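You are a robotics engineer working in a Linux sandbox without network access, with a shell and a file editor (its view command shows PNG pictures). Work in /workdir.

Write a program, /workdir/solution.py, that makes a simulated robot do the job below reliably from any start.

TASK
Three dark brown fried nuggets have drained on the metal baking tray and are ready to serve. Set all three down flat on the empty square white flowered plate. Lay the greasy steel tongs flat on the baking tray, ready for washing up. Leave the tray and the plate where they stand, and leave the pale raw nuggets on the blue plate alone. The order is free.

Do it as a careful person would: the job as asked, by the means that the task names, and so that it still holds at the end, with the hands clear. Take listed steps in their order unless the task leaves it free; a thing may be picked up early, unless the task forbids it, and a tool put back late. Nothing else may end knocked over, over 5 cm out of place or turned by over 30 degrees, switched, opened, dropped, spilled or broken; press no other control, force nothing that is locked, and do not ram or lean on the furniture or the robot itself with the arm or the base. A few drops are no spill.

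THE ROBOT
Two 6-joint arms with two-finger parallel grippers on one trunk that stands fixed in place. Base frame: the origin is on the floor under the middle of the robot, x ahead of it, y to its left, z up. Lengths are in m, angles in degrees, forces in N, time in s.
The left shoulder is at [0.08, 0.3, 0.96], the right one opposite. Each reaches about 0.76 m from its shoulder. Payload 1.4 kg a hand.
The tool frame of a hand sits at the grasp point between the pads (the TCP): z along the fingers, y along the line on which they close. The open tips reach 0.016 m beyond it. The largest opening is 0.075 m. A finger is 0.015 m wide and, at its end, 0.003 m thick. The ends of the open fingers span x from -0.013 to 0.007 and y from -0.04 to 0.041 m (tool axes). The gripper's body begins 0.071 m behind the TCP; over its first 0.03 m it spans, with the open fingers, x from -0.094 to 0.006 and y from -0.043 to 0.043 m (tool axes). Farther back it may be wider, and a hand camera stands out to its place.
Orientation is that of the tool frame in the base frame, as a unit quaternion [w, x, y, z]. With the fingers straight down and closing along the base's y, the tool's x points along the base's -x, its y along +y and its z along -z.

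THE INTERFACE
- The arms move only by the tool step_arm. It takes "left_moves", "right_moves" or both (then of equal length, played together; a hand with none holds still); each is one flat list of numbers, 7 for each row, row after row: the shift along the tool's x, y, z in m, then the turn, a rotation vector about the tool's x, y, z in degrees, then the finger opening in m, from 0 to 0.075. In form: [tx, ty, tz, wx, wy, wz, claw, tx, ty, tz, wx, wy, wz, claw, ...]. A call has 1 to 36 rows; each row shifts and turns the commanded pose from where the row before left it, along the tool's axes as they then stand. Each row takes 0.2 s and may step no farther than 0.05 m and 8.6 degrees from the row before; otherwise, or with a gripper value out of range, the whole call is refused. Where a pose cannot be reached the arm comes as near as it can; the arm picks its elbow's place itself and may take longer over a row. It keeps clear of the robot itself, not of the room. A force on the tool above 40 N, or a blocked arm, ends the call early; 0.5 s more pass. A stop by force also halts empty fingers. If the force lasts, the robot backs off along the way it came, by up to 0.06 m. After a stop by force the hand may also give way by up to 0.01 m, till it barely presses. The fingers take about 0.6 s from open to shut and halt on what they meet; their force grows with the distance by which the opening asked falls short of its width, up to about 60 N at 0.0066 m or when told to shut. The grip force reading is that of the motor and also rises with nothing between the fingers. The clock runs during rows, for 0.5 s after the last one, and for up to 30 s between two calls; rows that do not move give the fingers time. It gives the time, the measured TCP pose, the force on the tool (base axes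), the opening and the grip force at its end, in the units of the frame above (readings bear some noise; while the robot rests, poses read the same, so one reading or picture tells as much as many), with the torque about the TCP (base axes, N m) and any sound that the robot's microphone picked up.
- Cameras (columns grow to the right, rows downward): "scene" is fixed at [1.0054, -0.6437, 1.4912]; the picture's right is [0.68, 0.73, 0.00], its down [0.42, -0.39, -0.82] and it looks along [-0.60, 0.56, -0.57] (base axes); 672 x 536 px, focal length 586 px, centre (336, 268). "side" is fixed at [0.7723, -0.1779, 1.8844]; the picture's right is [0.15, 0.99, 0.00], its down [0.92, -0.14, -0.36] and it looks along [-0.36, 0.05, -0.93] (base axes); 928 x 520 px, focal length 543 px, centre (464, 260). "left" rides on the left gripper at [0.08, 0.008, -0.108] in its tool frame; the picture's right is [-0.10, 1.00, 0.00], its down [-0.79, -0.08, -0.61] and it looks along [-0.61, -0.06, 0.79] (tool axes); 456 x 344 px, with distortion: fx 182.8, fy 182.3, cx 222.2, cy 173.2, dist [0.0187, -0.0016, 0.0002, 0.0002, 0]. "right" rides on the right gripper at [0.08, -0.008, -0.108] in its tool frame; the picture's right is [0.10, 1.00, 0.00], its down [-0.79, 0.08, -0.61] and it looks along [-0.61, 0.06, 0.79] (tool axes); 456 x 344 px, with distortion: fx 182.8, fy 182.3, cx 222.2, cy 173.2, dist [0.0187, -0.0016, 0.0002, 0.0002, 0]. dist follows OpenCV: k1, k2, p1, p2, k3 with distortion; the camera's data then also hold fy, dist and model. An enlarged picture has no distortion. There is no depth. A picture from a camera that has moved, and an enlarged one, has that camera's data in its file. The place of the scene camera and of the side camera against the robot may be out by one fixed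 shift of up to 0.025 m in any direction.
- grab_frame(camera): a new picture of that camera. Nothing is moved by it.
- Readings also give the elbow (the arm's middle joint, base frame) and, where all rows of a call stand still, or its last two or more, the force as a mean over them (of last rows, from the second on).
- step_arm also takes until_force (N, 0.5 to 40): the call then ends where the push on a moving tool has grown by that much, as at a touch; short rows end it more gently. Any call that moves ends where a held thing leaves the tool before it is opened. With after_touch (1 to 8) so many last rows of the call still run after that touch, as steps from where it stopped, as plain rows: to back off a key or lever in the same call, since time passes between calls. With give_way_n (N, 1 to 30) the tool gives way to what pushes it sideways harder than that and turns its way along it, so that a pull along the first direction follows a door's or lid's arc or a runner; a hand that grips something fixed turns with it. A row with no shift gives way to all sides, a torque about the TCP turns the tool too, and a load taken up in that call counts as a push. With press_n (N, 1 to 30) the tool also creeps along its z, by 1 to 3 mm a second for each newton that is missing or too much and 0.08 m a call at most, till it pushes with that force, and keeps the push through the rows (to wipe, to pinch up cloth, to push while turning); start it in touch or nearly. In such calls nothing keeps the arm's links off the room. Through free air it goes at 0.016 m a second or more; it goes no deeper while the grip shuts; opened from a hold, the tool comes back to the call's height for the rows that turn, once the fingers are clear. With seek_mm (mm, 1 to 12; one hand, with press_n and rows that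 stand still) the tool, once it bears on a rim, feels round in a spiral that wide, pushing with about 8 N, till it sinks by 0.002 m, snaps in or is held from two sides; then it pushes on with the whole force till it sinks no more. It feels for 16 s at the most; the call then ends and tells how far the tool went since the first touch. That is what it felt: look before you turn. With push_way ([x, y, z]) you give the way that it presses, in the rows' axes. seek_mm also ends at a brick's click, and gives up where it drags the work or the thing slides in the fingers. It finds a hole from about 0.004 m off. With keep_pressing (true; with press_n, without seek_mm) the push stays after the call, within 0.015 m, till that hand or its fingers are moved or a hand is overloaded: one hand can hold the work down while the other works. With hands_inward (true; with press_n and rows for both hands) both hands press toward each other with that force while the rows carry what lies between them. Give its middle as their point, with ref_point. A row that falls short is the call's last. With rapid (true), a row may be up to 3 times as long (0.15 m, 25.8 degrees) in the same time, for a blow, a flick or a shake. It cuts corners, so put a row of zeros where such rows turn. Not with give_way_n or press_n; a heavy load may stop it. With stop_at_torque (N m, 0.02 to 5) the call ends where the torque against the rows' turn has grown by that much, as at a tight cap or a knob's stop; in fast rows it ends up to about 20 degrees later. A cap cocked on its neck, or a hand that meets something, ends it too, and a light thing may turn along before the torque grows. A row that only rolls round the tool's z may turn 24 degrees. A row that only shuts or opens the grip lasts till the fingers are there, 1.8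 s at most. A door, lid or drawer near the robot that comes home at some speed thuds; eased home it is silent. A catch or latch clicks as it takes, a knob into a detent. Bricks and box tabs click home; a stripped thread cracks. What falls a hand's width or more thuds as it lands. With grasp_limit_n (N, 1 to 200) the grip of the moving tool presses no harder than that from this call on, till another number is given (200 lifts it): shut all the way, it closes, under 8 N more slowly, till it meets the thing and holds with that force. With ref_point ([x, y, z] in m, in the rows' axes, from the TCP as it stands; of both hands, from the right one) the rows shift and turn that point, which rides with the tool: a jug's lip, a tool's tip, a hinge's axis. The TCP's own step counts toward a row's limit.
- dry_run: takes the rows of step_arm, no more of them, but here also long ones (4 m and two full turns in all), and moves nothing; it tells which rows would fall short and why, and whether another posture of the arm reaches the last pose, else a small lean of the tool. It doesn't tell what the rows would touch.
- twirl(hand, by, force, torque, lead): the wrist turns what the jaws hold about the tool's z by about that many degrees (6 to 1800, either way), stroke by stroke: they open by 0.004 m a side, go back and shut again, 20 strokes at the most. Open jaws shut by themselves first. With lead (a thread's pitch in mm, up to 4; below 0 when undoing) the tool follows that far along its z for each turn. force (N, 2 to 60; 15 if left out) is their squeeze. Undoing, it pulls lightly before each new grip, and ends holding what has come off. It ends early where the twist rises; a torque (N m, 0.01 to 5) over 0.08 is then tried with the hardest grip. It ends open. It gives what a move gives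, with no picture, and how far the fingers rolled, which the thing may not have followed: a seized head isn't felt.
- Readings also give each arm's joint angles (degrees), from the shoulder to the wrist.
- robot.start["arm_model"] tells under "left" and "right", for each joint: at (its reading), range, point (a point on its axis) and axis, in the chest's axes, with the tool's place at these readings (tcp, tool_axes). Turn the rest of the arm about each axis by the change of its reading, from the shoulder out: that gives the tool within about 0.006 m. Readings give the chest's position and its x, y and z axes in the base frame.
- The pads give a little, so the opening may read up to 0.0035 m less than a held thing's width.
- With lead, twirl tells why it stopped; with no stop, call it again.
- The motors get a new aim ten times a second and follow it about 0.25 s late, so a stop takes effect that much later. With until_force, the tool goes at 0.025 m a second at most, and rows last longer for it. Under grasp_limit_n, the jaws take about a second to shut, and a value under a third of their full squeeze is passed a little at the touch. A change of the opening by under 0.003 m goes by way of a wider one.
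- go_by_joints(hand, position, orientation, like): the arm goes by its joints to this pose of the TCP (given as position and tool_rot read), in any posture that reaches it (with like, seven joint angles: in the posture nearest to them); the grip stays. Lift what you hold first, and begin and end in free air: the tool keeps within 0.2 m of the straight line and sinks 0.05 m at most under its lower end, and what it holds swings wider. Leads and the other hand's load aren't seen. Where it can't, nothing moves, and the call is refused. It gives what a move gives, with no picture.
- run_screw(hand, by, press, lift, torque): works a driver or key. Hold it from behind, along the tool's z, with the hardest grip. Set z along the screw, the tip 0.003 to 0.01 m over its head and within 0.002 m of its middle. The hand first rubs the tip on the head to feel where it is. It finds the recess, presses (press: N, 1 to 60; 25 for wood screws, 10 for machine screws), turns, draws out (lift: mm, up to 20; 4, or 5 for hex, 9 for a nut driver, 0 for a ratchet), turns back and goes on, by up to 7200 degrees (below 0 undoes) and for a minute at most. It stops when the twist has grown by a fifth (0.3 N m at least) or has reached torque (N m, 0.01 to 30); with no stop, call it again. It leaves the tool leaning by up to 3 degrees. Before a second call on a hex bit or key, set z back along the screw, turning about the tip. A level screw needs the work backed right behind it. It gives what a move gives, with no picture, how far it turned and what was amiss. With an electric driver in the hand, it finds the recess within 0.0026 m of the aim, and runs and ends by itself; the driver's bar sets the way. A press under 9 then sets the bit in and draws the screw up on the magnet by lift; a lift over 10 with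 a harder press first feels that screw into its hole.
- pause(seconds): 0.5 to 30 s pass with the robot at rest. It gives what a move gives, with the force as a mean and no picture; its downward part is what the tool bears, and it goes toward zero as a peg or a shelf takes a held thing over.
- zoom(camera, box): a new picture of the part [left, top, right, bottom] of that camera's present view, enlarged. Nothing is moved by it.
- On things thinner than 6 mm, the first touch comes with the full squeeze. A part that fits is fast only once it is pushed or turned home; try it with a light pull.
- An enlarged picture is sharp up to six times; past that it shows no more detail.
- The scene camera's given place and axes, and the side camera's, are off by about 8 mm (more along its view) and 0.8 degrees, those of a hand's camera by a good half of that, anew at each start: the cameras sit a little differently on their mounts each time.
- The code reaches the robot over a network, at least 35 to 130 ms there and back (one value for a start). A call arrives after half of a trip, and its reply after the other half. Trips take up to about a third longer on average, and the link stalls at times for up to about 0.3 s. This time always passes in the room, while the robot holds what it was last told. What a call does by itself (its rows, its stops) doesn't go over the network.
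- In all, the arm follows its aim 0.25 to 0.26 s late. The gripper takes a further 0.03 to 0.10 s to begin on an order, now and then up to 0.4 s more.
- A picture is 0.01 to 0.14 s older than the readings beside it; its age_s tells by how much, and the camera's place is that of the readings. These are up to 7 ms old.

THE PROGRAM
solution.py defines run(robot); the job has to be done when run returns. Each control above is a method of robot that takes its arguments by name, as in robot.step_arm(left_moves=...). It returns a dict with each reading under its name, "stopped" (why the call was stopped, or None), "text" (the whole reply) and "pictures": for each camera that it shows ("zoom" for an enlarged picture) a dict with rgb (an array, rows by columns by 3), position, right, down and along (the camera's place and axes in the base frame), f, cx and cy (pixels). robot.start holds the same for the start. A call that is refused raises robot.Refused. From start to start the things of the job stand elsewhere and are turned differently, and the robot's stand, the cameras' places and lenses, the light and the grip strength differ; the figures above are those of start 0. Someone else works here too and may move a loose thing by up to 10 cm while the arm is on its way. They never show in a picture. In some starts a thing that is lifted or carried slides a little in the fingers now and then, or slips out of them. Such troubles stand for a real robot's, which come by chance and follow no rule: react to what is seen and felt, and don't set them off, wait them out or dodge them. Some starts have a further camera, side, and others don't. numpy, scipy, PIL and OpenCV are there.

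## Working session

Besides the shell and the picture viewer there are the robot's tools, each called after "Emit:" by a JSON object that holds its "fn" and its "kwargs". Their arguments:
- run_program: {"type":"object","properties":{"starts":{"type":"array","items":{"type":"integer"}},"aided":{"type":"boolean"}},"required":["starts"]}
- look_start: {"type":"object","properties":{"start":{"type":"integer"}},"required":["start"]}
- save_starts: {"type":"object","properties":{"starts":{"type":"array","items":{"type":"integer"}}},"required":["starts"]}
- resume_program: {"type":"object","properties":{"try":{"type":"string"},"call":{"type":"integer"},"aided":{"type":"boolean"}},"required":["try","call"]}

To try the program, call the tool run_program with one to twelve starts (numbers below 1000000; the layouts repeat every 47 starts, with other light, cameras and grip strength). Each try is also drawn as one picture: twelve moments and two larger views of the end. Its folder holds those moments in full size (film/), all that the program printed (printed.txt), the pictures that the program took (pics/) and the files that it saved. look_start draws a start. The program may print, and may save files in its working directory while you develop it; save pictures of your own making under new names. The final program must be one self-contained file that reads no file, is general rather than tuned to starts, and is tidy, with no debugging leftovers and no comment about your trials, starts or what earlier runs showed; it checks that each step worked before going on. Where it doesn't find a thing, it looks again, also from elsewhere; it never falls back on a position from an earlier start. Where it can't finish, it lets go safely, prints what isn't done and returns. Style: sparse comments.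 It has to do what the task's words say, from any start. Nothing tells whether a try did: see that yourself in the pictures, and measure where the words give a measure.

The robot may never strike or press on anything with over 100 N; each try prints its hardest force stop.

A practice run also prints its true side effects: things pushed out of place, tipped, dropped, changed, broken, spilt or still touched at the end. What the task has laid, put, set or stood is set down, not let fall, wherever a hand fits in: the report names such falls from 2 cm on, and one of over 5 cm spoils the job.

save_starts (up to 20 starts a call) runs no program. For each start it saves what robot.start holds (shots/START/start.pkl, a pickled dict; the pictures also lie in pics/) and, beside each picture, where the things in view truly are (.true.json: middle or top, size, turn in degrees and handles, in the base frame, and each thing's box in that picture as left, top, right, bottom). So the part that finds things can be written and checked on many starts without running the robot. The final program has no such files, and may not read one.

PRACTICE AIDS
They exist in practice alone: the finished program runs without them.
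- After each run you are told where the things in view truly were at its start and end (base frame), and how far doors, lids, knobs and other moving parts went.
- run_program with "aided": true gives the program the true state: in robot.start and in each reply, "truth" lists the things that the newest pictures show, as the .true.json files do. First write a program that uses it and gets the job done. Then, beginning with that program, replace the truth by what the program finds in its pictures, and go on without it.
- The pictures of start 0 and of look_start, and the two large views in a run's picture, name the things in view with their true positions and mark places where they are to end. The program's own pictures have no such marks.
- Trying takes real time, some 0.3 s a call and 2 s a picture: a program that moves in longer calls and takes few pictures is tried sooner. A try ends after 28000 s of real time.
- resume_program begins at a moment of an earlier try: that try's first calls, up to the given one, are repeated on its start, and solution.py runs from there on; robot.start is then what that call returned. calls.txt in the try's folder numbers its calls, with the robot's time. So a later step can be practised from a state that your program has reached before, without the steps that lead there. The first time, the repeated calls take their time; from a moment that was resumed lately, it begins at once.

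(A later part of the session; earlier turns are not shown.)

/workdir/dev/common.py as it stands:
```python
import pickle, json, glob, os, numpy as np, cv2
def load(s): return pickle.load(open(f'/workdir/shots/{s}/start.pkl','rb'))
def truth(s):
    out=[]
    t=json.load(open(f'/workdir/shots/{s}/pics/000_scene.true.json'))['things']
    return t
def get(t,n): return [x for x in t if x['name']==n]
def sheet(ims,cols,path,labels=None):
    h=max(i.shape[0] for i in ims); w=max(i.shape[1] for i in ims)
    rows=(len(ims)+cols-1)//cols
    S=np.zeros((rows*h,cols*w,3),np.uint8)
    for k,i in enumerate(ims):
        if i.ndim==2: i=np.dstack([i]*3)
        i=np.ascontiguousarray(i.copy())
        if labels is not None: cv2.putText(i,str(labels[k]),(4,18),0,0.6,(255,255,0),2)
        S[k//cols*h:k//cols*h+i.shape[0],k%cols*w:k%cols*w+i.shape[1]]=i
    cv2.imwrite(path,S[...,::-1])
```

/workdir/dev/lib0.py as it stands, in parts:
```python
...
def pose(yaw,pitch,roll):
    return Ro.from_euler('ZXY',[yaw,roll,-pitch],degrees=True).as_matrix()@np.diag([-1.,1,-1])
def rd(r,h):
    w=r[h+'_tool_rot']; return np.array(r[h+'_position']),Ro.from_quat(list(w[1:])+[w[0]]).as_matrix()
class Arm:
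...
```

View /workdir/view/a.png

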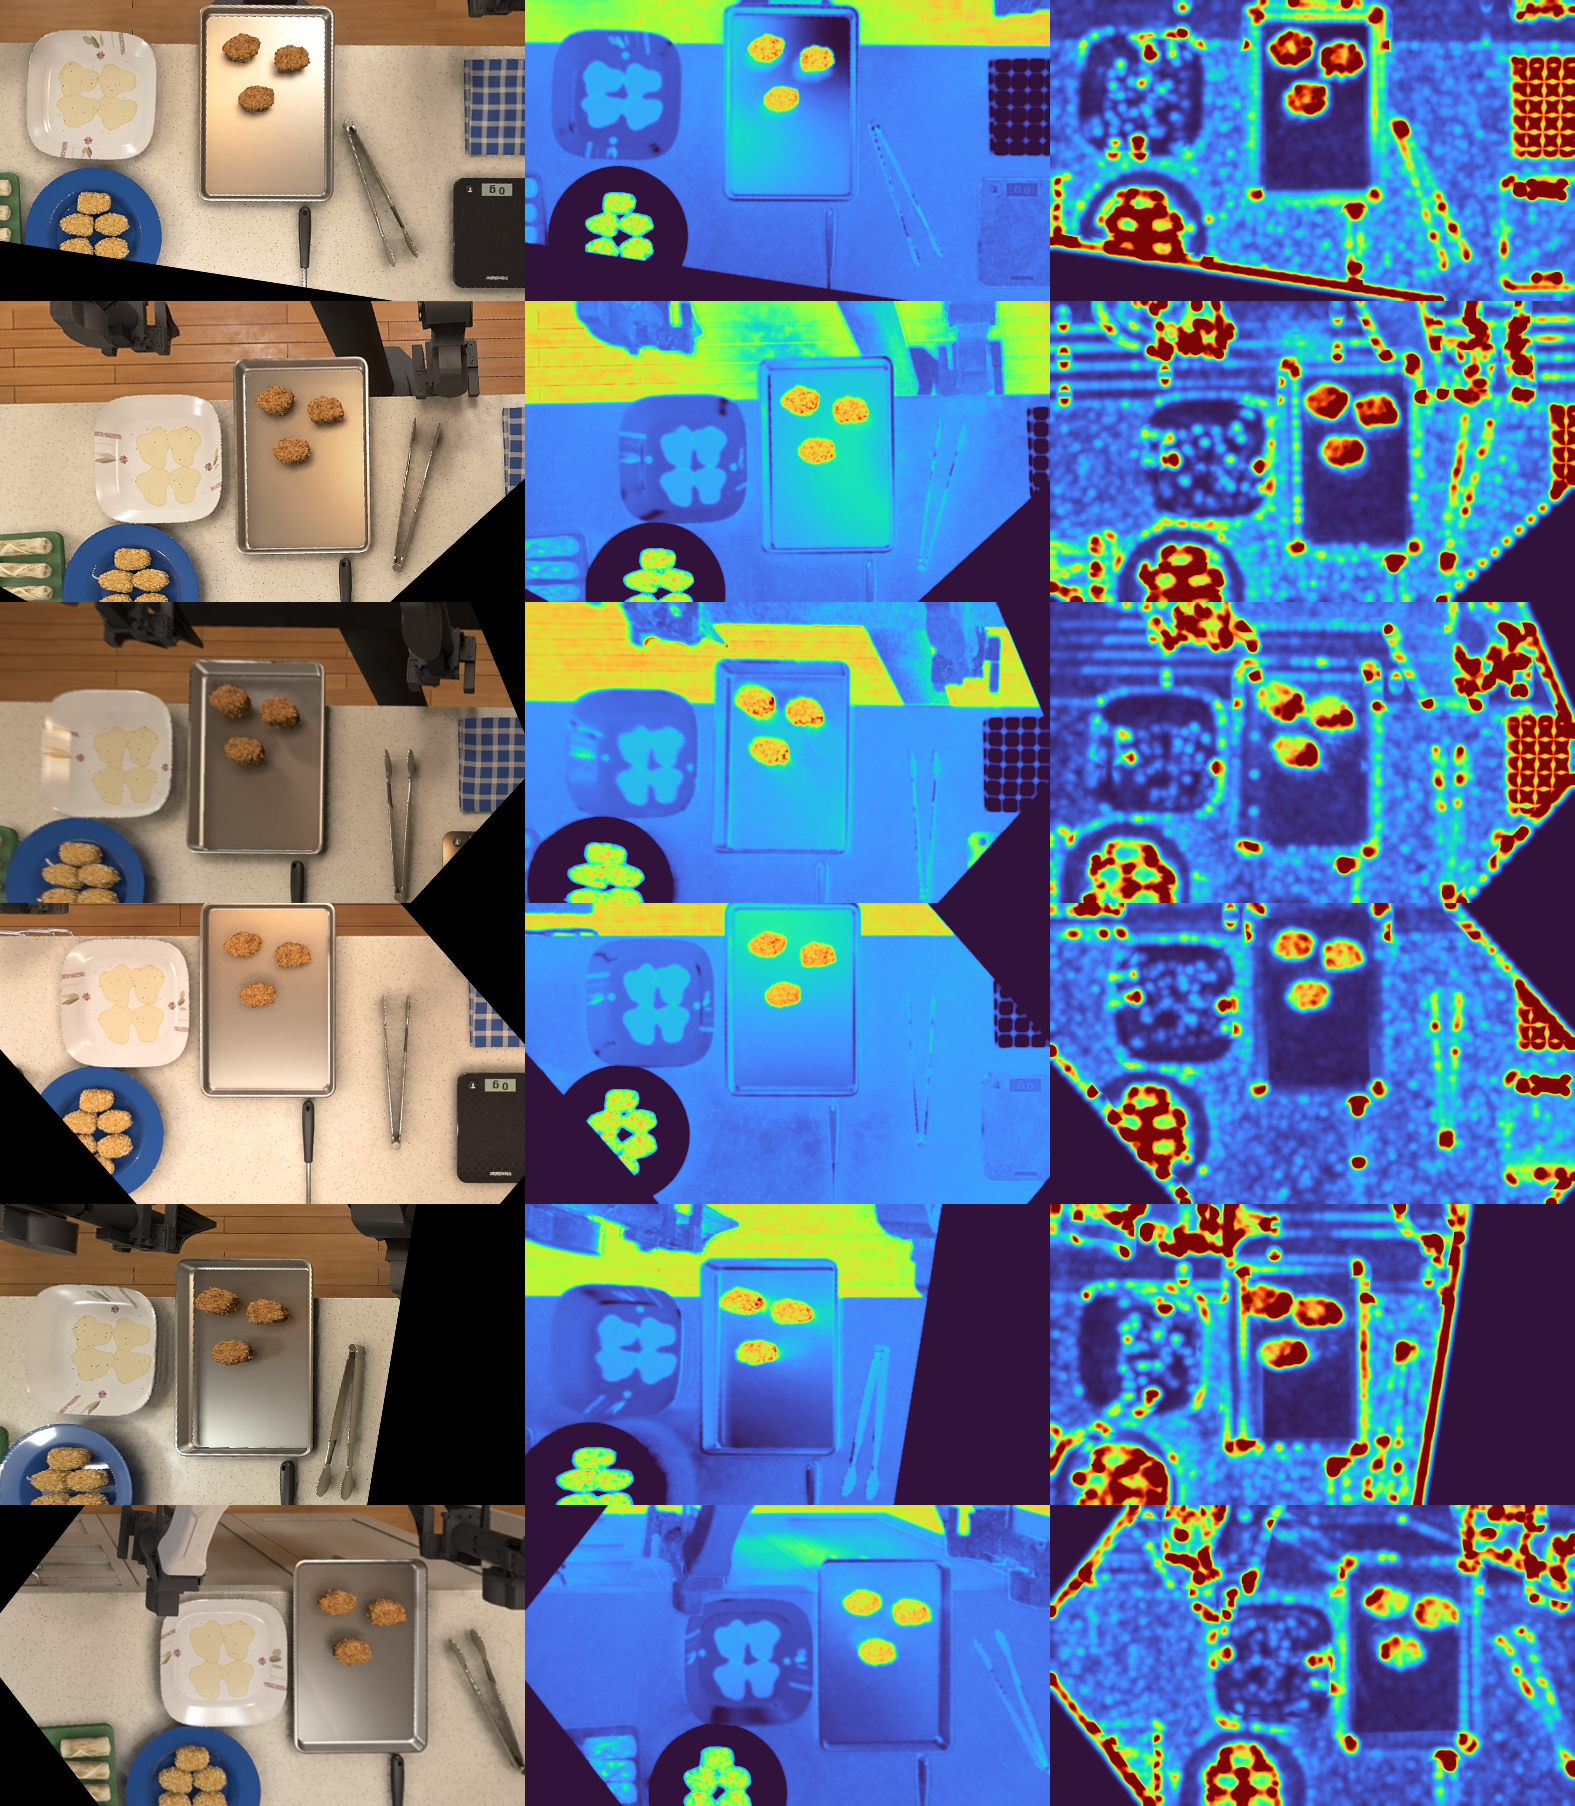

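```bash
cd /workdir/dev; cat > a_head.py <<'EOF'
"""Serve three fried nuggets from the baking tray onto the square plate, then lay the tongs on the tray."""
import itertools
from collections import namedtuple

import cv2
import numpy as np
from scipy import fft
from scipy.optimize import least_squares
from scipy.spatial.transform import Rotation

# Heights and sizes (m). Sizes are half-extents.
COUNTER = 0.914
TRAY_FLOOR, TRAY_RIM = 0.918, 0.932
PLATE_FLOOR, PLATE_RIM = 0.919, 0.944
TRAY_OUTER, TRAY_FLAT = np.array([0.195, 0.135]), np.array([0.1775, 0.1175])
PLATE_OUTER, PLATE_FLAT = 0.126, 0.074
NUGGET = np.array([0.037, 0.0265, 0.016])
NUGGET_Z = TRAY_FLOOR + NUGGET[2]
TONGS_HALF = 0.1535
WORKSPACE = (0.2, 1.1, -0.75, 0.7)
UP = np.array([0.0, 0.0, 1.0])

Thing = namedtuple("Thing", "xy yaw score")


def rot2(deg):
    c, s = np.cos(np.radians(deg)), np.sin(np.radians(deg))
    return np.array([[c, -s], [s, c]])


def way(deg):
    return rot2(deg)[:, 0]


def wrap(deg, period=360):
    return (deg + period / 2) % period - period / 2


def at(xy, z):
    xy = np.asarray(xy, float)
    return np.concatenate([xy, np.broadcast_to(z, xy.shape[:-1])[..., None]], -1)


def local(thing, xy):
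    return (np.asarray(xy) - thing.xy) @ rot2(thing.yaw)


def gap(a, b):
    return np.linalg.norm(np.asarray(a) - b, axis=-1)


def around(xy, half):
    return xy[0] - half, xy[0] + half, xy[1] - half, xy[1] + half


def blur(image, sigma):
    return cv2.GaussianBlur(image.astype(np.float32), (0, 0), sigma)

EOF
cat > b_see.py <<'EOF'

# ---------------------------------------------------------------- seeing

class View:
    """A picture with its camera; `shift` corrects the camera's place."""

    def __init__(self, picture, shift=(0, 0, 0)):
        self.rgb = np.asarray(picture["rgb"])
        self.eye = np.asarray(picture["position"], float) + shift
        self.axes = np.array([picture[k] for k in ("right", "down", "along")], float)
        self.f = np.array([picture["f"], picture.get("fy", picture["f"])], float)
        self.centre = np.array([picture["cx"], picture["cy"]], float) - 0.5
        self.k = np.array(picture["dist"][:2] if "dist" in picture else (0, 0), float)
        self.log = np.log(self.rgb.astype(np.float32) + 6)
        self.warm = blur(self.log[..., 0] - self.log[..., 2], 0.7)
        self.clear = np.ones(self.rgb.shape[:2], bool)

    def project(self, points):
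        d = (np.asarray(points) - self.eye) @ self.axes.T
        n = d[..., :2] / np.maximum(d[..., 2:], 1e-3)
        r2 = np.minimum((n * n).sum(-1, keepdims=True), 4)
        return self.centre + self.f * n * (1 + self.k[0] * r2 + self.k[1] * r2 * r2)

    def rays(self, pixels):
        n = seen = (np.asarray(pixels, float) - self.centre) / self.f
        for _ in range(3):
            r2 = (n * n).sum(-1, keepdims=True)
            n = seen / (1 + self.k[0] * r2 + self.k[1] * r2 * r2)
        d = at(n, 1.0) @ self.axes
        return d / np.linalg.norm(d, axis=-1, keepdims=True)

    def hit(self, rays, z):
        return self.eye[:2] + rays[..., :2] * (z - self.eye[2]) / np.minimum(rays[..., 2:], -1e-3)

    def sample(self, image, points):
        uv = np.clip(self.project(points), -1e4, 1e4).astype(np.float32)
        return cv2.remap(image.astype(np.float32), uv[..., 0], uv[..., 1], cv2.INTER_LINEAR)

    def top(self, z, box, res):
        """Log colours seen from above on the plane z, where they are valid, and the cells' places."""
        grid = np.dstack(np.meshgrid(np.arange(box[0], box[1], res), np.arange(box[2], box[3], res), indexing="ij"))
        valid = self.sample(self.clear, at(grid, z)) > 0.999
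        return self.sample(self.log, at(grid, z)), valid, grid

    def neutral(self):
        """Warmth (log red over blue) of the pale surfaces, which carries the colour cast."""
        light = self.log[..., 1]
        pale = (light > np.percentile(light, 55)) & (self.warm > -0.1) & (self.warm < 0.7)
        return float(np.median(self.warm[pale])) if pale.any() else 0.25


def edge_field(image, valid, soft):
    """Edge direction as a doubled angle, with a strength that saturates."""
    light = image.mean(-1)
    channels = (light, 2.5 * (image[..., 0] - image[..., 2]))
    field, energy = 0, 0
    for channel in channels:
        g = blur(channel, 0.8)
        g = (cv2.Sobel(g, cv2.CV_32F, 1, 0) * 1j + cv2.Sobel(g, cv2.CV_32F, 0, 1)) / 8
        field, energy = field + g * g, energy + abs(g) ** 2
    return field / (energy + soft ** 2) * cv2.erode(valid.astype(np.uint8), np.ones((7, 7)))


def rounded_box(half, radius, step=0.003):
    t = np.radians(np.arange(0, 91, 10))
    corner = half - radius + radius * np.c_[np.cos(t), np.sin(t)]
    line = np.vstack([corner, corner[::-1] * [-1, 1], -corner, corner[::-1] * [1, -1], corner[:1]])
    s = np.r_[0, np.cumsum(gap(line[1:], line[:-1]))]
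    even = np.arange(0, s[-1], step)
    return np.c_[np.interp(even, s, line[:, 0]), np.interp(even, s, line[:, 1])]


def superellipse(half, power, count=240):
    t = np.arange(count) * 2 * np.pi / count
    d = np.c_[np.cos(t), np.sin(t)]
    return half * d / (abs(d) ** power).sum(1, keepdims=True) ** (1 / power)


def normals(outline):
    t = np.roll(outline, -1, 0) - np.roll(outline, 1, 0)
    return np.c_[t[:, 1], -t[:, 0]] / np.linalg.norm(t, axis=1, keepdims=True)


TRAY_LINE = rounded_box(TRAY_OUTER - 0.004, 0.016)
PLATE_LINE = superellipse(PLATE_OUTER, 3.6)


def match_outline(field, grid, outline, yaws, allowed=True):
    """Best place and turn of a closed outline in an edge field."""
    res = grid[1, 0, 0] - grid[0, 0, 0]
    pad = int(abs(outline).max() * 1.3 / res)
    shape = [fft.next_fast_len(n + pad) for n in field.shape]
    spectrum = fft.fft2(field.astype(np.complex64), shape)
    normal = normals(outline) @ [1, 1j]
    best = Thing(grid[0, 0], 0.0, -1.0)
    for yaw in yaws:
        cells = np.round(outline @ rot2(yaw).T / res).astype(int)
        template = np.zeros(shape, np.complex64)
        np.add.at(template, tuple(cells.T), (normal * np.exp(1j * np.radians(yaw))) ** 2 / len(outline))
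        score = fft.ifft2(spectrum * fft.fft2(template).conj()).real[:field.shape[0], :field.shape[1]]
        score = blur(score, 0.7) * allowed
        cell = np.unravel_index(score.argmax(), score.shape)
        if score[cell] > best.score:
            best = Thing(grid[cell], float(yaw), float(score[cell]))
    return best


def find_outline(view, outline, z, period, box, allowed=None, soft=0.012):
    def search(box, res, yaws):
        image, valid, grid = view.top(z, box, res / 2)
        field = edge_field(image, valid, soft * res / 0.004)
        field = (blur(field.real, 1) + 1j * blur(field.imag, 1))[::2, ::2]
        mask = True if allowed is None else allowed(image[::2, ::2], res)
        return match_outline(field, grid[::2, ::2], outline, yaws, mask)

    rough = search(box, 0.005, np.arange(0, period, 3))
    fine = search(around(rough.xy, abs(outline).max() + 0.06), 0.0025, rough.yaw + np.arange(-3, 3.1, 1))
    return fine._replace(yaw=wrap(fine.yaw, period), score=rough.score)


def find_tray(view, box=WORKSPACE):
    return find_outline(view, TRAY_LINE, TRAY_RIM, 180, box)


def find_plate(view, box=WORKSPACE):
    neutral = view.neutral()

    def white(image, res):
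        warmth = image[..., 0] - image[..., 2] - neutral
        pale = (warmth > -0.3) & (image[..., 1] > np.percentile(view.log[..., 1], 80) - 0.7)
        side = int(0.2 / res)
        return np.clip(cv2.blur(pale.astype(np.float32), (side, side)) * 2, 0, 1)

    return find_outline(view, PLATE_LINE, PLATE_RIM - 0.001, 90, box, white, 0.006)


def nugget_cover(eye, rays, pose, size):
    """How far each ray passes inside an ellipsoid, in units of its size."""
    frame = np.eye(3)
    frame[:2, :2] = rot2(pose[2])
    frame = frame / (NUGGET * size)
    o, d = (at(pose[:2], NUGGET_Z) - eye) @ frame, rays @ frame
    return 1 - np.sqrt(np.maximum(o @ o - (d @ o) ** 2 / (d * d).sum(1), 1e-9))


def fit_nuggets(view, crust, blob, count):
    """Fit `count` ellipsoids to one blob. Gives their poses, their size and the overlap."""
    inside = np.argwhere(blob)[:, ::-1]
    radius = np.sqrt(len(inside) / count / np.pi)
    near = cv2.distanceTransform((~blob).astype(np.uint8), cv2.DIST_L2, 3) < 0.6 * radius
    stride = max(1, int(radius / 12))
    pixels = np.argwhere((near & view.clear)[::stride, ::stride])[:, ::-1] * stride
    rays, target = view.rays(pixels), crust[pixels[:, 1], pixels[:, 0]]
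    target = target * cv2.dilate(blob.astype(np.uint8), np.ones((5, 5)))[pixels[:, 1], pixels[:, 0]]
    cv2.setRNGSeed(0)
    _, labels, _ = cv2.kmeans(inside.astype(np.float32), count, None, (cv2.TERM_CRITERIA_MAX_ITER, 20, 0), 3,
                              cv2.KMEANS_PP_CENTERS)
    spots = [view.hit(view.rays(inside[labels[:, 0] == i].mean(0)), NUGGET_Z) for i in range(count)]

    def model(p):
        cover = np.max([nugget_cover(view.eye, rays, q, p[0]) for q in p[1:].reshape(-1, 3)], 0)
        return 0.5 + 0.5 * np.tanh(cover / 0.12)

    def misfit(p):
        return np.r_[(model(p) - target) * np.sqrt(count * 300 / len(rays)), (p[0] - 1) / 0.06]

    fits = [least_squares(misfit, np.r_[1, np.c_[spots, [yaw] * count].ravel()], max_nfev=20, ftol=1e-3,
                          x_scale=[0.1] + [0.005, 0.005, 30] * count) for yaw in (20, 110)]
    p = min(fits, key=lambda fit: fit.cost).x
    a, b = model(p) > 0.5, target > 0.5
    return p[1:].reshape(-1, 3), p[0], (a & b).sum() / max((a | b).sum(), 1)


def find_nuggets(view, box=WORKSPACE):
    """Fried nuggets: warm, rough blobs of the right size that do not lie on blue."""
    warmth = view.warm - view.neutral()
    crust = np.clip((warmth - 0.58) / 0.2 + 0.5, 0, 1) * (view.rgb[..., 0] > 35)
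    mask = cv2.morphologyEx(((crust > 0.5) & view.clear).astype(np.uint8), cv2.MORPH_OPEN, np.ones((3, 3)))
    count, labels, stats, middles = cv2.connectedComponentsWithStats(mask, connectivity=4)
    found = []
    for i in np.flatnonzero(stats[1:, cv2.CC_STAT_AREA] > 60) + 1:
        ray = view.rays(middles[i])
        xy = view.hit(ray, NUGGET_Z)
        if not (box[0] < xy[0] < box[1] and box[2] < xy[1] < box[3]):
            continue
        scale = view.f[0] / gap(at(xy, NUGGET_Z), view.eye) / (ray @ view.axes[2]) ** 1.5
        one = np.pi * scale ** 2 * 0.031 * np.hypot(0.031 * ray[2], NUGGET[2] * np.linalg.norm(ray[:2]))
        share = stats[i, cv2.CC_STAT_AREA] / one
        if not 0.3 < share < 3.9:
            continue
        blob = labels == i
        ring = cv2.distanceTransform((~blob).astype(np.uint8), cv2.DIST_L2, 3) < 0.025 * scale
        core = cv2.distanceTransform(blob.astype(np.uint8), cv2.DIST_L2, 3) > 0.005 * scale
        if not core.any() or (warmth[ring & ~blob] < -0.6).mean() > 0.12:
            continue
        grain = blur(view.log[..., 1], max(0.5, 0.0008 * scale))
        across = [np.gradient(grain, axis=a)[core] * scale * 0.002 for a in (0, 1)]
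        rough = np.sqrt(max(np.linalg.eigvalsh(np.cov(across))[0], 0)) if core.sum() > 5 else 0
        if rough < ROUGH:
            continue
        counts = {int(np.clip(round(share + d), 1, 3)) for d in (-0.25, 0.3)}
        fits = [fit_nuggets(view, crust, blob, n) for n in counts]
        poses, size, overlap = max(fits, key=lambda fit: fit[2] - abs(fit[1] - 1) - 0.03 * len(fit[0]))
        score = overlap - max(abs(size - 1) - 0.1, 0)
        found += [Thing(p[:2], wrap(p[2], 180), score) for p in poses]
        DEBUG.append((xy, share, rough, size, overlap, float(np.median(warmth[core]))))
    return sorted(found, key=lambda n: -n.score)

ROUGH = 0.0
DEBUG = []
EOF
cat > ev1.py <<'EOF'
import sys,time
from common import *
exec(open('a_head.py').read()+open('b_see.py').read())
np.set_printoptions(precision=3,suppress=True,linewidth=170)
from multiprocessing import Pool
cv2.setNumThreads(1)
def one(a):
    s,cam=a
    T=truth(s);v=View(load(s)['pictures'][cam]);t0=time.time()
    tr=find_tray(v);pl=find_plate(v);t1=time.time();DEBUG.clear();ns=find_nuggets(v)
    return s,cam,T,tr,pl,ns,list(DEBUG),v.neutral(),t1-t0,time.time()-t1
with Pool(2) as P: R=P.map(one,[(s,c) for s in range(60) for c in('scene','side')])
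pickle.dump([(r[0],r[1],r[2],tuple(r[3]),tuple(r[4]),[tuple(n) for n in r[5]],*r[6:]) for r in R],open('ev1.pkl','wb'))
good=[];bad=[];E=[]
for s,cam,T,tr,pl,ns,D,neu,t1,t2 in R:
    t=get(T,'baking tray')[0];p=get(T,'square flowered plate')[0];N=np.array([n['centre'][:2] for n in get(T,'fried chicken nugget')])
    et=tr.xy-t['centre'][:2];ep=pl.xy-p['centre'][:2]
    E.append([*et,wrap(tr.yaw-t['yaw'],180),*(ep-et),wrap(pl.yaw-p['yaw'],90),tr.score,pl.score,t1,t2,neu])
    if abs(et).max()>0.04 or abs(ep-et).max()>0.015 or tr.score<.3 or pl.score<.3: print(s,cam,np.array(E[-1]))
    k=0
    for d in D:
        (good if gap(N+et,d[0]).min()<0.03 else bad).append([s,*d[0],*d[1:]])
    en=[(n.xy-et-N[gap(N+et,n.xy).argmin()],wrap(n.yaw-90,180)) for n in ns if gap(N+et,n.xy).min()<0.03]
    if len(en)!=3 or max(abs(e[0]).max() for e in en)>0.012 or max(abs(e[1]) for e in en)>25: print('nug',s,cam,[(e[0],round(e[1])) for e in en])
E=np.array(E);print(np.percentile(E,[0,5,50,95,100],axis=0))
print('good share rough size overlap warmth\n',np.percentile(np.array(good)[:,3:],[0,2,50,98,100],axis=0))
bad=np.array(bad);print(len(bad),'\n',bad[np.argsort(-bad[:,4])][:14])
EOF
time python3 ev1.py
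```

```text
0 scene [ 0.026 -0.011  0.    -0.015  0.012  0.     0.745  0.703  0.981  0.817  0.225]
nug 0 scene [(array([-0.019,  0.02 ]), 11), (array([-0.02 ,  0.017]), 23), (array([-0.021,  0.018]), 12)]
2 side [-0.011 -0.009  0.    -0.067  0.278 -3.     0.893  0.673  0.899  1.028  0.149]
4 scene [ 0.009  0.029  1.     0.087  0.32  -8.     0.741  0.63   1.095  0.345  0.242]
7 scene [-0.004 -0.014 -1.     0.06   0.303 -2.     0.837  0.677  1.525  0.435  0.153]
8 side [0.001 0.016 0.    0.053 0.288 0.    0.895 0.714 1.    0.324 0.215]
9 scene [ 0.004 -0.019 -1.     0.055  0.273  2.     0.753  0.618  0.939  0.519  0.173]
nug 9 scene [(array([-0.004,  0.011]), 5), (array([-0.003,  0.013]), 3), (array([-0.004,  0.01 ]), 2)]
9 side [ 0.016 -0.011  0.    -0.062  0.278 -1.     0.895  0.703  1.638  3.341  0.208]
10 scene [-0.001  0.014 -1.     0.08   0.318  2.     0.797  0.69   0.837  0.32   0.191]
11 scene [0.006 0.029 0.    0.05  0.26  0.    0.83  0.654 1.491 0.648 0.232]
11 side [-0.006  0.014  0.     0.057  0.28   0.     0.906  0.674  0.901  0.309  0.291]
12 side [-0.016 -0.011  0.    -0.075  0.282  0.     0.899  0.673  1.403  0.469  0.256]
15 side [ 0.021 -0.001  0.     0.087  0.36  -8.     0.884  0.709  1.268  1.174  0.195]
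17 scene [0.034 0.009 0.    0.053 0.26  0.    0.765 0.613 0.992 0.403 0.141]
18 scene [ 0.026 -0.004  0.     0.082  0.324 -1.     0.856  0.603  1.38   2.76   0.167]
nug 20 scene [(array([0.002, 0.015]), 10), (array([0.002, 0.013]), 19), (array([0.005, 0.013]), 12)]
20 side [ 0.009 -0.004  1.     0.055  0.283  1.     0.881  0.688  1.178  0.312  0.158]
22 side [0.001 0.006 0.    0.092 0.286 3.    0.885 0.662 1.031 0.535 0.265]
23 side [-0.006 -0.001  0.     0.055  0.275  0.     0.837  0.712  0.924  1.364  0.186]
26 scene [ 0.011  0.004 -1.    -0.09   0.26   0.     0.836  0.671  1.742  1.408  0.189]
26 side [ 0.019 -0.014  0.    -0.06   0.29   0.     0.883  0.67   1.467  1.224  0.191]
27 side [ 0.004  0.011  0.     0.087  0.339 -5.     0.906  0.7    1.282  1.752  0.235]
29 side [-0.011  0.001  0.    -0.042  0.315 -4.     0.863  0.689  1.123  1.648  0.231]
31 scene [-0.016 -0.009  1.     0.09   0.288 -1.     0.857  0.664  1.463  0.436  0.174]
31 side [-0.016 -0.011  0.     0.103  0.303 -4.     0.91   0.691  0.955  2.71   0.167]
34 scene [ 0.016 -0.016  0.     0.055  0.275  0.     0.748  0.675  1.196  0.615  0.241]
nug 34 scene [(array([-0.008,  0.02 ]), 3), (array([-0.009,  0.022]), 8), (array([-0.008,  0.021]), 3)]
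34 side [ 0.011 -0.004  0.     0.06   0.283  2.     0.924  0.675  1.325  0.378  0.244]
36 side [-0.016 -0.004  0.     0.055  0.288  0.     0.898  0.698  1.582  3.614  0.221]
37 side [ 0.014 -0.004  1.     0.063  0.273  0.     0.907  0.663  0.954  0.629  0.291]
38 side [ 0.024  0.009  0.    -0.082  0.285 -1.     0.895  0.674  1.     1.232  0.261]
40 scene [ 0.004 -0.024  0.    -0.042  0.26   1.     0.837  0.687  0.99   2.158  0.213]
40 side [ 0.016 -0.006  0.    -0.067  0.278 -2.     0.845  0.686  0.936  0.236  0.295]
41 scene [-0.004 -0.024  0.     0.077  0.308  1.     0.777  0.632  1.095  0.733  0.252]
42 side [-0.016 -0.021  0.    -0.055  0.29   0.     0.894  0.671  1.388  0.556  0.254]
43 scene [-0.014  0.014  1.    -0.08   0.26   0.     0.823  0.66   1.551  0.466  0.16 ]
44 scene [ 0.016  0.004  0.     0.075  0.266 -5.     0.817  0.673  1.203  0.45   0.317]
46 scene [ 0.004 -0.021 -1.    -0.077  0.297  0.     0.807  0.66   1.064  1.066  0.19 ]
47 scene [ 0.001 -0.006 -2.     0.282 -0.001 -1.     0.841  0.683  1.368  0.395  0.195]
nug 49 scene [(array([0.002, 0.01 ]), 15), (array([0.003, 0.012]), 7), (array([0.002, 0.012]), 8)]
49 side [-0.001  0.014  0.     0.06   0.29   0.     0.894  0.647  1.682  0.857  0.199]
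51 scene [-0.011 -0.014  1.     0.09   0.315 -7.     0.814  0.649  1.27   6.31   0.233]
51 side [-0.004 -0.006  0.     0.077  0.342 -8.     0.876  0.671  1.293  0.36   0.209]
53 scene [-0.011 -0.011  0.     0.265 -0.05  19.     0.864  0.755  1.239  0.345  0.247]
54 scene [-0.034  0.009  0.     0.06   0.273 -1.     0.769  0.671  1.281  0.83   0.122]
54 side [-0.016  0.001  0.    -0.08   0.29   0.     0.907  0.685  1.177  2.024  0.129]
58 scene [-0.018 -0.001  1.     0.065  0.258  0.     0.785  0.668  0.932  0.358  0.263]
59 scene [-0.024 -0.021  1.     0.263 -0.042 16.     0.813  0.682  1.042  0.309  0.228]
[[-0.034 -0.026 -2.    -0.09  -0.05  -8.     0.574  0.6    0.797  0.236  0.078]
 [-0.021 -0.021 -1.    -0.068 -0.006 -4.05   0.744  0.632  0.923  0.277  0.141]
 [-0.001 -0.001  0.     0.002  0.002  0.     0.859  0.698  1.18   0.66   0.218]
 [ 0.019  0.019  1.     0.09   0.315  2.     0.91   0.777  1.618  3.618  0.295]
 [ 0.034  0.029  1.     0.282  0.36  19.     0.925  0.793  2.136  6.31   0.34 ]]
good share rough size overlap warmth
 [[0.772 0.057 0.909 0.835 0.738]
 [0.828 0.064 0.925 0.878 0.774]
 [0.91  0.103 0.959 0.914 0.829]
 [1.013 0.159 0.998 0.937 0.9  ]
 [1.076 0.174 1.009 0.948 0.926]]
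180 
 [[54.     0.216 -0.258  0.43   0.128  0.995  0.555  0.707]
 [29.     0.382  0.131  0.313  0.086  0.987  0.503  0.675]
 [50.     0.209 -0.357  1.005  0.082  0.971  0.806  0.682]
 [58.     1.093 -0.014  0.76   0.073  0.905  0.676  0.9  ]
 [27.     1.092  0.014  0.847  0.07   0.96   0.787  0.942]
 [31.     0.739  0.581  0.346  0.064  1.01   0.887  1.338]
 [11.     1.085  0.017  0.85   0.064  0.954  0.705  0.928]
 [47.     1.068  0.013  0.593  0.061  0.875  0.594  0.893]
 [44.     0.693  0.55   1.121  0.061  1.067  0.829  1.433]
 [50.     0.453  0.298  2.688  0.06   1.112  0.863  0.651]
 [48.     0.249  0.325  1.255  0.058  0.987  0.66   0.655]
 [36.     1.071  0.002  0.902  0.058  0.976  0.737  0.93 ]
 [40.     0.402 -0.331  0.366  0.053  0.896  0.545  0.631]
 [11.     0.701  0.589  1.463  0.05   1.015  0.865  1.425]]
real	2m27.179s
user	4m34.799s
sys	0m7.378s
```

```bash
cd /workdir/dev; python3 - <<'EOF'
s=open('b_see.py').read()
a=s.index('TRAY_LINE =');b=s.index('def nugget_cover')
new='''TRAY_WALL = rounded_box(TRAY_OUTER - 0.007, 0.016)
TRAY_EDGES = [(rounded_box(TRAY_OUTER - 0.0005, 0.024), TRAY_RIM - 0.002), (rounded_box(TRAY_FLAT, 0.012), TRAY_FLOOR)]
PLATE_LINE = superellipse(PLATE_OUTER, 3.6)
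PLATE_EDGES = [(PLATE_LINE, PLATE_RIM - 0.001)]


def match_outline(field, outline, yaws, res, weight=1):
    """Best cell, turn and score of a closed outline in an edge field."""
    shape = [fft.next_fast_len(n + int(abs(outline).max() * 1.3 / res)) for n in field.shape]
    spectrum = fft.fft2(field.astype(np.complex64), shape)
    normal = normals(outline) @ [1, 1j]
    best = ((0, 0), 0.0, -1.0)
    for yaw in yaws:
        cells = np.round(outline @ rot2(yaw).T / res).astype(int)
        template = np.zeros(shape, np.complex64)
        np.add.at(template, tuple(cells.T), (normal * np.exp(1j * np.radians(yaw))) ** 2 / len(outline))
        score = fft.ifft2(spectrum * fft.fft2(template).conj()).real[:field.shape[0], :field.shape[1]]
        score = blur(score, 0.7) * weight
        cell = np.unravel_index(score.argmax(), score.shape)
        if score[cell] > best[2]:
            best = (cell, float(yaw), float(score[cell]))
    return best


def find_outline(view, outline, z, period, box, soft, weigh=None):
    image, valid, grid = view.top(z, box, 0.0025)
    field = edge_field(image, valid, soft)
    field = (blur(field.real, 1) + 1j * blur(field.imag, 1))[::2, ::2]
    grid = grid[::2, ::2]
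    cell, yaw, score = match_outline(field, outline, np.arange(0, period, 3), 0.005, weigh(grid) if weigh else 1)
    return Thing(grid[cell], wrap(yaw, period), score)


def snap(view, thing, edges, soft, spread=(0.008, 0.008, 2, 0.015, 0.5, 0.5)):
    """Refine x, y, yaw, height and two tilts so that the model's edges lie on the picture's edges."""
    body = np.vstack([at(line, z - COUNTER) for line, z in edges])
    outward = at(np.vstack([normals(line) for line, _ in edges]) @ rot2(thing.yaw).T, 0.0)
    spread = np.array(spread, float)

    def placed(p):
        turn = Rotation.from_euler("zxy", [thing.yaw + p[2], p[4], p[5]], degrees=True)
        return turn.apply(body) + at(thing.xy + p[:2], COUNTER + p[3])

    points = placed(np.zeros(6))
    offsets = np.arange(-40, 41) * 0.001
    along = np.cross(UP, outward)
    strip = points[:, None] + offsets[:, None] * outward[:, None]
    colour = np.mean([view.sample(view.log, strip + t * along[:, None]) for t in (-0.002, 0, 0.002)], 0)
    slope = np.gradient(cv2.blur(colour, (1, 3)), axis=1)
    energy = slope.mean(-1) ** 2 + (2.5 * (slope[..., 0] - slope[..., 2])) ** 2
    seen = cv2.erode((view.sample(view.clear, strip) > 0.999).astype(np.uint8), np.ones((1, 5)))
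    strength = np.sqrt(energy / (soft ** 2 + cv2.dilate(energy, np.ones((1, 13))))) * seen

    def slide(p):
        moved = view.hit(placed(p) - view.eye, points[:, 2:])
        return ((moved - points[:, :2]) * outward[:, :2]).sum(1) / 0.001

    jacobian = np.array([slide(step) * 10 for step in np.diag(spread / 10)])
    rng = np.random.default_rng(0)
    mean, cov = np.zeros(6), np.eye(6)
    for smooth in (3, 2.5, 2, 1.5, 1, 1, 0.7, 0.7, 0.7):
        table = cv2.GaussianBlur(strength, (15, 1), smooth)
        tries = rng.multivariate_normal(mean, cov, 1500)
        cells = np.clip(np.round(tries @ jacobian).astype(int) + 40, 0, 80)
        support = table[np.arange(len(points)), cells].mean(1)
        elite = tries[np.argsort(0.002 * (tries ** 2).sum(1) - support)[:60]]
        mean, cov = elite.mean(0), 1.5 * np.cov(elite.T) + 1e-5 * np.eye(6)
    p = mean * spread
    return Thing(thing.xy + p[:2], thing.yaw + p[2], float(support.max() / max(seen[:, 40].mean(), 0.3))), p[3:]


def find_tray(view, box=WORKSPACE):
    return find_outline(view, TRAY_WALL, (TRAY_FLOOR + TRAY_RIM) / 2, 180, box, 0.015)


def find_plate(view, tray, box=WORKSPACE):
    """The square outline round a pale rim and an oil-yellowed middle."""
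    neutral = view.neutral()

    def weigh(grid):
        warmth = np.clip(view.sample(view.warm - neutral, at(grid, PLATE_FLOOR + 0.005)), -0.6, 0.2)
        radius = np.hypot(*np.mgrid[-24:25, -24:25]) * 0.005
        middle, rim = [cv2.filter2D(warmth, -1, zone / zone.sum())
                       for zone in (radius < 0.065, (radius > 0.09) & (radius < 0.115))]
        beside_tray = (abs(local(tray, grid)) > TRAY_OUTER + 0.07).any(-1)
        return np.clip((middle - rim) / 0.08, 0, 1) * np.clip((rim + 0.3) / 0.1, 0, 1) * beside_tray

    return find_outline(view, PLATE_LINE, PLATE_RIM - 0.001, 90, box, 0.008, weigh)


'''
s=s[:a]+new+s[b:]
s=s.replace("ROUGH = 0.0","ROUGH = 0.04")
open('b_see.py','w').write(s)
EOF
cat > ev1.py <<'EOF'
import sys,time,os
os.environ['OMP_NUM_THREADS']=os.environ['OPENBLAS_NUM_THREADS']='1'
from common import *
exec(open('a_head.py').read()+open('b_see.py').read())
np.set_printoptions(precision=3,suppress=True,linewidth=170)
from multiprocessing import Pool
cv2.setNumThreads(1)
def one(a):
    s,cam=a
    T=truth(s);v=View(load(s)['pictures'][cam]);t0=time.time()
    tr0=find_tray(v);tr,q=snap(v,tr0,TRAY_EDGES,0.03);v.eye[2]-=q[0]
    tr,q2=snap(v,tr,TRAY_EDGES,0.03,(.004,.004,1,.005,.3,.3));v.eye[2]-=q2[0]
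    pl0=find_plate(v,tr);pl,q3=snap(v,pl0,PLATE_EDGES,0.015,(.006,.006,3,.003,.1,.1));t1=time.time();DEBUG.clear();ns=find_nuggets(v,around(tr.xy,0.3))
    return s,cam,T,tr,pl,ns,[tr0.score,pl0.score,q[0],q2[0],q3[0],t1-t0,time.time()-t1]
with Pool(2) as P: R=P.map(one,[(s,c) for s in range(60) for c in('scene','side')])
E=[];EN=[]
for s,cam,T,tr,pl,ns,x in R:
    t=get(T,'baking tray')[0];p=get(T,'square flowered plate')[0];N=np.array([n['centre'][:2] for n in get(T,'fried chicken nugget')])
    et=tr.xy-t['centre'][:2];ep=pl.xy-p['centre'][:2]
    E.append([*et,wrap(tr.yaw-t['yaw'],180),*(ep-et),wrap(pl.yaw-p['yaw'],90),tr.score,pl.score,*x])
    if abs(et).max()>0.045 or abs(ep-et).max()>0.012: print(s,cam,np.array(E[-1]))
    en=[[*(n.xy-et-N[gap(N+et,n.xy).argmin()]),wrap(n.yaw-90,180)] for n in ns if gap(N+et,n.xy).min()<0.03];EN+=en
    if len(en)!=3 or len(ns)!=3 or max(abs(np.array(e[:2])).max() for e in en)>0.008 or max(abs(e[2]) for e in en)>25: print('nug',s,cam,np.array(en).tolist(),len(ns))
E=np.array(E);print(np.percentile(E,[0,5,50,95,100],axis=0));print(np.percentile(EN,[0,5,50,95,100],axis=0))
EOF
time python3 ev1.py | cut -c1-200
```

```text
1 scene [-0.002 -0.025  0.838  0.017  0.009  1.286  0.52   0.69   0.845  0.644 -0.009 -0.001  0.013  1.794  0.307]
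4 scene [ 0.016  0.027 -0.069 -0.012 -0.009 -0.252  0.576  0.699  0.794  0.627  0.007 -0.001  0.006  1.719  0.252]
7 scene [-0.011 -0.013 -1.109  0.289 -0.063 -3.185  0.601  0.578  0.83   0.62  -0.015 -0.005 -0.     1.832  0.291]
nug 7 scene [[0.005917616338831477, -0.013261097225678059, 4.420707102489558], [0.0036480708991539768, -0.012207307815603807, 1.4020922245168492], [0.00573447785058212, -0.01215077213760235, 0.3701958
9 scene [-0.004 -0.018  0.961  0.003  0.014  1.457  0.564  0.537  0.796  0.526  0.015  0.002 -0.005  1.704  0.332]
nug 9 side [[0.004908940858021293, 0.0014986312010714514, 7.704370809080899], [0.0026074462242101637, 0.0019047805182431238, 6.378739139647394], [0.0046607917812593325, -0.0017931215477481124, 2.00804
10 scene [ 0.009  0.034 -0.421  0.274 -0.026 -5.195  0.64   0.531  0.793  0.721  0.017 -0.001  0.001  1.544  0.304]
11 scene [ 0.009  0.028  0.435  0.258 -0.095 -2.525  0.606  0.507  0.827  0.317 -0.001 -0.001 -0.001  1.688  0.29 ]
13 scene [ 0.015 -0.033 -0.348 -0.012  0.019  0.38   0.662  0.589  0.815  0.72   0.025 -0.002  0.002  1.627  0.299]
16 scene [ 0.032 -0.015 -1.256 -0.005  0.021 -0.519  0.73   0.613  0.787  0.782  0.031 -0.     0.     1.679  0.354]
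nug 16 scene [[0.0004533720792720408, 0.008615409335314489, 20.270846232786425], [0.001329208564778972, 0.0019299891390551563, 9.785132836844014], [-0.0037528410128481182, 0.005255441811956099, 9.6608
20 side [ 0.021 -0.012  0.634 -0.002  0.043  4.718  0.586  0.522  0.883  0.526 -0.025  0.001  0.002  2.025  0.309]
22 scene [ 0.005  0.003 -0.572  0.083  0.006 11.059  0.633  0.466  0.744  0.338  0.013 -0.    -0.     1.923  0.258]
25 scene [ 0.02  -0.023  0.343  0.002  0.019  0.911  0.615  0.512  0.841  0.668  0.016  0.     0.004  1.898  0.305]
nug 25 side [[0.013027528596327276, 0.0021483301732611246, 8.239443894958981], [0.010259301707708501, 0.0018262212119716844, 5.821424125885869], [0.013640207716147601, -0.0016706658881852354, 1.531643
27 scene [ 0.019  0.029 -0.418  0.001  0.02  -1.56   0.706  0.607  0.83   0.72   0.024  0.001  0.007  1.642  0.219]
28 scene [-0.029  0.015 -0.699  0.291 -0.024 10.367  0.595  0.494  0.891  0.575 -0.026 -0.006  0.008  1.987  0.323]
nug 28 scene [[0.007241870234495407, -0.014197273787556159, 5.247336477983424], [0.004187412855202133, -0.014844695725704599, 4.570949458920239], [0.006676098854002999, -0.014321717968778416, 0.906890
nug 29 side [[0.005920092851913472, 0.0018971480950744045, 7.67673124094955], [0.0034923849938389706, 0.001663032533232771, 5.628675425518679], [0.006100574756573884, -0.0014185896913736923, 2.3275622
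32 scene [ 0.009 -0.01   0.075  0.036  1.037  0.817  0.637  0.511  0.736  0.398  0.024 -0.    -0.002  1.768  0.258]
33 scene [ 0.012  0.002 -0.572  0.247 -0.026  0.591  0.604  0.586  0.665  0.578  0.004  0.002  0.003  1.719  0.245]
nug 33 scene [[0.00021670545499863358, -0.003981200541002945, 8.996777717364807], [0.002983627878717865, -0.008441125396791337, 3.713128497065469], [0.00202864621233112, -0.0038752312733639424, 8.4998
35 scene [ 0.001  0.008 -0.487  0.249 -0.027  7.374  0.643  0.543  0.832  0.699 -0.005 -0.001  0.006  1.637  0.234]
36 scene [ -0.005   0.001  -0.387   0.274  -0.043 -39.179   0.68    0.565   0.846   0.725  -0.005  -0.      0.005   1.67    0.257]
37 scene [ 0.029  0.007  0.747  0.004  0.017  0.182  0.57   0.572  0.855  0.65   0.014 -0.     0.003  1.93   0.244]
40 scene [ 0.026 -0.04   0.559 -0.007  0.014  0.661  0.663  0.593  0.831  0.682  0.029 -0.001  0.001  1.645  0.317]
nug 40 scene [[-0.00020436965363002102, -0.0009150513681736583, 9.24248484621313], [-0.003085751540514048, 0.003663147128249278, 9.827077222492306], [0.000651439525396813, 0.003987061394023522, 18.355
40 side [ 0.029 -0.01   0.181 -0.014  0.002  0.28   0.513  0.66   0.853  0.7    0.012  0.001 -0.002  1.585  0.263]
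nug 40 side [[-0.012835257521776833, 0.0006569583860225603, 9.884288267002319], [-0.01462433133820007, 0.000991728303439049, 6.3975535362685605], [-0.012731809167468744, -0.002414871119262668, 2.99179
42 side [-0.02  -0.009  0.05   0.004 -0.03  -0.047  0.509  0.491  0.873  0.552 -0.015  0.002 -0.009  1.828  0.302]
nug 42 side [[0.007581064325962172, -0.01338752944475774, 5.502816194100717], [0.009224310907392952, -0.012406675333741846, 6.506636294462851], [0.008780744549671704, -0.013582685719691318, 1.51680750
46 scene [ 0.01  -0.013 -0.373  0.271 -0.06   2.036  0.644  0.506  0.818  0.515 -0.011 -0.001  0.001  1.828  0.335]
nug 46 scene [[-0.00643223999779563, -0.01322619246173471, 9.14545637972094], [-0.009505245123487271, -0.013330714648620887, 7.332135190262306], [-0.007421597265518054, -0.012517724325445415, 3.514214
47 scene [-0.005  0.002 -1.257  0.269 -0.009 19.758  0.588  0.57   0.836  0.647 -0.013 -0.    -0.004  1.848  0.283]
nug 47 scene [[0.0059894409837752405, -0.01442812003904581, 6.311262113246244], [0.003327601258456936, -0.012515505884203193, 3.9478482216566135], [0.0060809222966898835, -0.013333168500421592, -0.264
48 scene [-0.018 -0.01   0.163  0.001  0.019  1.207  0.593  0.499  0.845  0.65  -0.008  0.     0.003  1.824  0.292]
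nug 48 side [[-0.003171108580641735, 0.0022817288173793827, 4.8892914431432075], [-0.000630697959963844, 0.0035791167568020206, 6.317284241494747], [0.0006247240872875315, -0.0004587151698253744, 1.84
50 scene [ 0.034  0.036  0.266  0.009  0.023 -0.397  0.604  0.617  0.746  0.66   0.027 -0.001  0.003  2.096  0.225]
50 side [-0.01   0.    -0.136  0.017  0.002  0.11   0.541  0.774  0.908  0.744  0.018  0.001 -0.013  1.804  0.25 ]
nug 50 side [[0.01926496488167828, 0.002237091700094729, 6.547158302389391], [0.016942337266767415, 0.0020892712129440827, 5.3501561796988995], [0.01963079788354649, -0.0015692734088506577, 1.93755821
53 scene [-0.013 -0.015  0.542  0.276 -0.039  2.563  0.707  0.572  0.819  0.711 -0.006  0.    -0.001  1.699  0.276]
54 scene [-0.026  0.013 -0.062 -0.014 -0.011  0.093  0.549  0.725  0.791  0.655  0.015  0.001  0.01   1.771  0.318]
59 scene [ -0.025  -0.02    0.395   0.291  -0.027 -22.325   0.645   0.579   0.796   0.732   0.     -0.     -0.004   1.805   0.234]
[[ -0.029  -0.04   -1.654  -0.014  -0.095 -39.179   0.472   0.466   0.605   0.317  -0.026  -0.006  -0.015   1.309   0.154]
 [ -0.021  -0.021  -0.741  -0.007  -0.027  -1.584   0.504   0.511   0.746   0.513  -0.011  -0.003  -0.012   1.464   0.217]
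 [ -0.001  -0.002  -0.      0.001   0.003   0.102   0.575   0.725   0.861   0.724   0.014  -0.     -0.002   1.801   0.284]
 [  0.027   0.019   0.817   0.271   0.019   2.062   0.681   0.813   0.915   0.801   0.029   0.003   0.007   2.136   0.384]
 [  0.034   0.036   1.22    0.291   1.037  19.758   0.73    0.844   0.926   0.818   0.04    0.012   0.013   2.294   1.018]]
[[-0.015 -0.015 -4.3  ]
 [-0.004 -0.006 -0.084]
 [ 0.001  0.001  5.844]
 [ 0.006  0.004 13.308]
 [ 0.02   0.009 23.982]]
real	2m9.667s
user	3m53.664s
sys	0m15.271s
```

```bash
cd /workdir/dev; cat > t2.py <<'EOF'
from common import *
exec(open('a_head.py').read()+open('b_see.py').read())
ims=[]
for s,cam in [(7,'scene'),(50,'side'),(40,'side'),(16,'scene'),(20,'side'),(32,'scene')]:
    v=View(load(s)['pictures'][cam]);T=truth(s)
    tr0=find_tray(v);tr,q=snap(v,tr0,TRAY_EDGES,0.03);v.eye[2]-=q[0]
    pl0=find_plate(v,tr);pl,q3=snap(v,pl0,PLATE_EDGES,0.015,(.006,.006,3,.003,.1,.1))
    im=cv2.resize(v.rgb,None,fx=2,fy=2,interpolation=cv2.INTER_CUBIC)
    for th,ed in[(tr,TRAY_EDGES),(pl,PLATE_EDGES)]:
        for line,z in ed:
            for u in v.project(at(line[::3]@rot2(th.yaw).T+th.xy,z)): cv2.circle(im,tuple(int(round(a)) for a in u*2+.5),1,(255,0,0) if z>0.92 else (0,255,0),-1)
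    c=v.project(at(tr.xy+[0,-0.12],0.92))*2
    ims.append(cv2.warpAffine(im,np.array([[.85,0,330-c[0]*.85],[0,.85,330-c[1]*.85]]),(660,660)))
sheet(ims,3,'../view/a.png')
EOF
python3 t2.py
```

```text
(no output)
```

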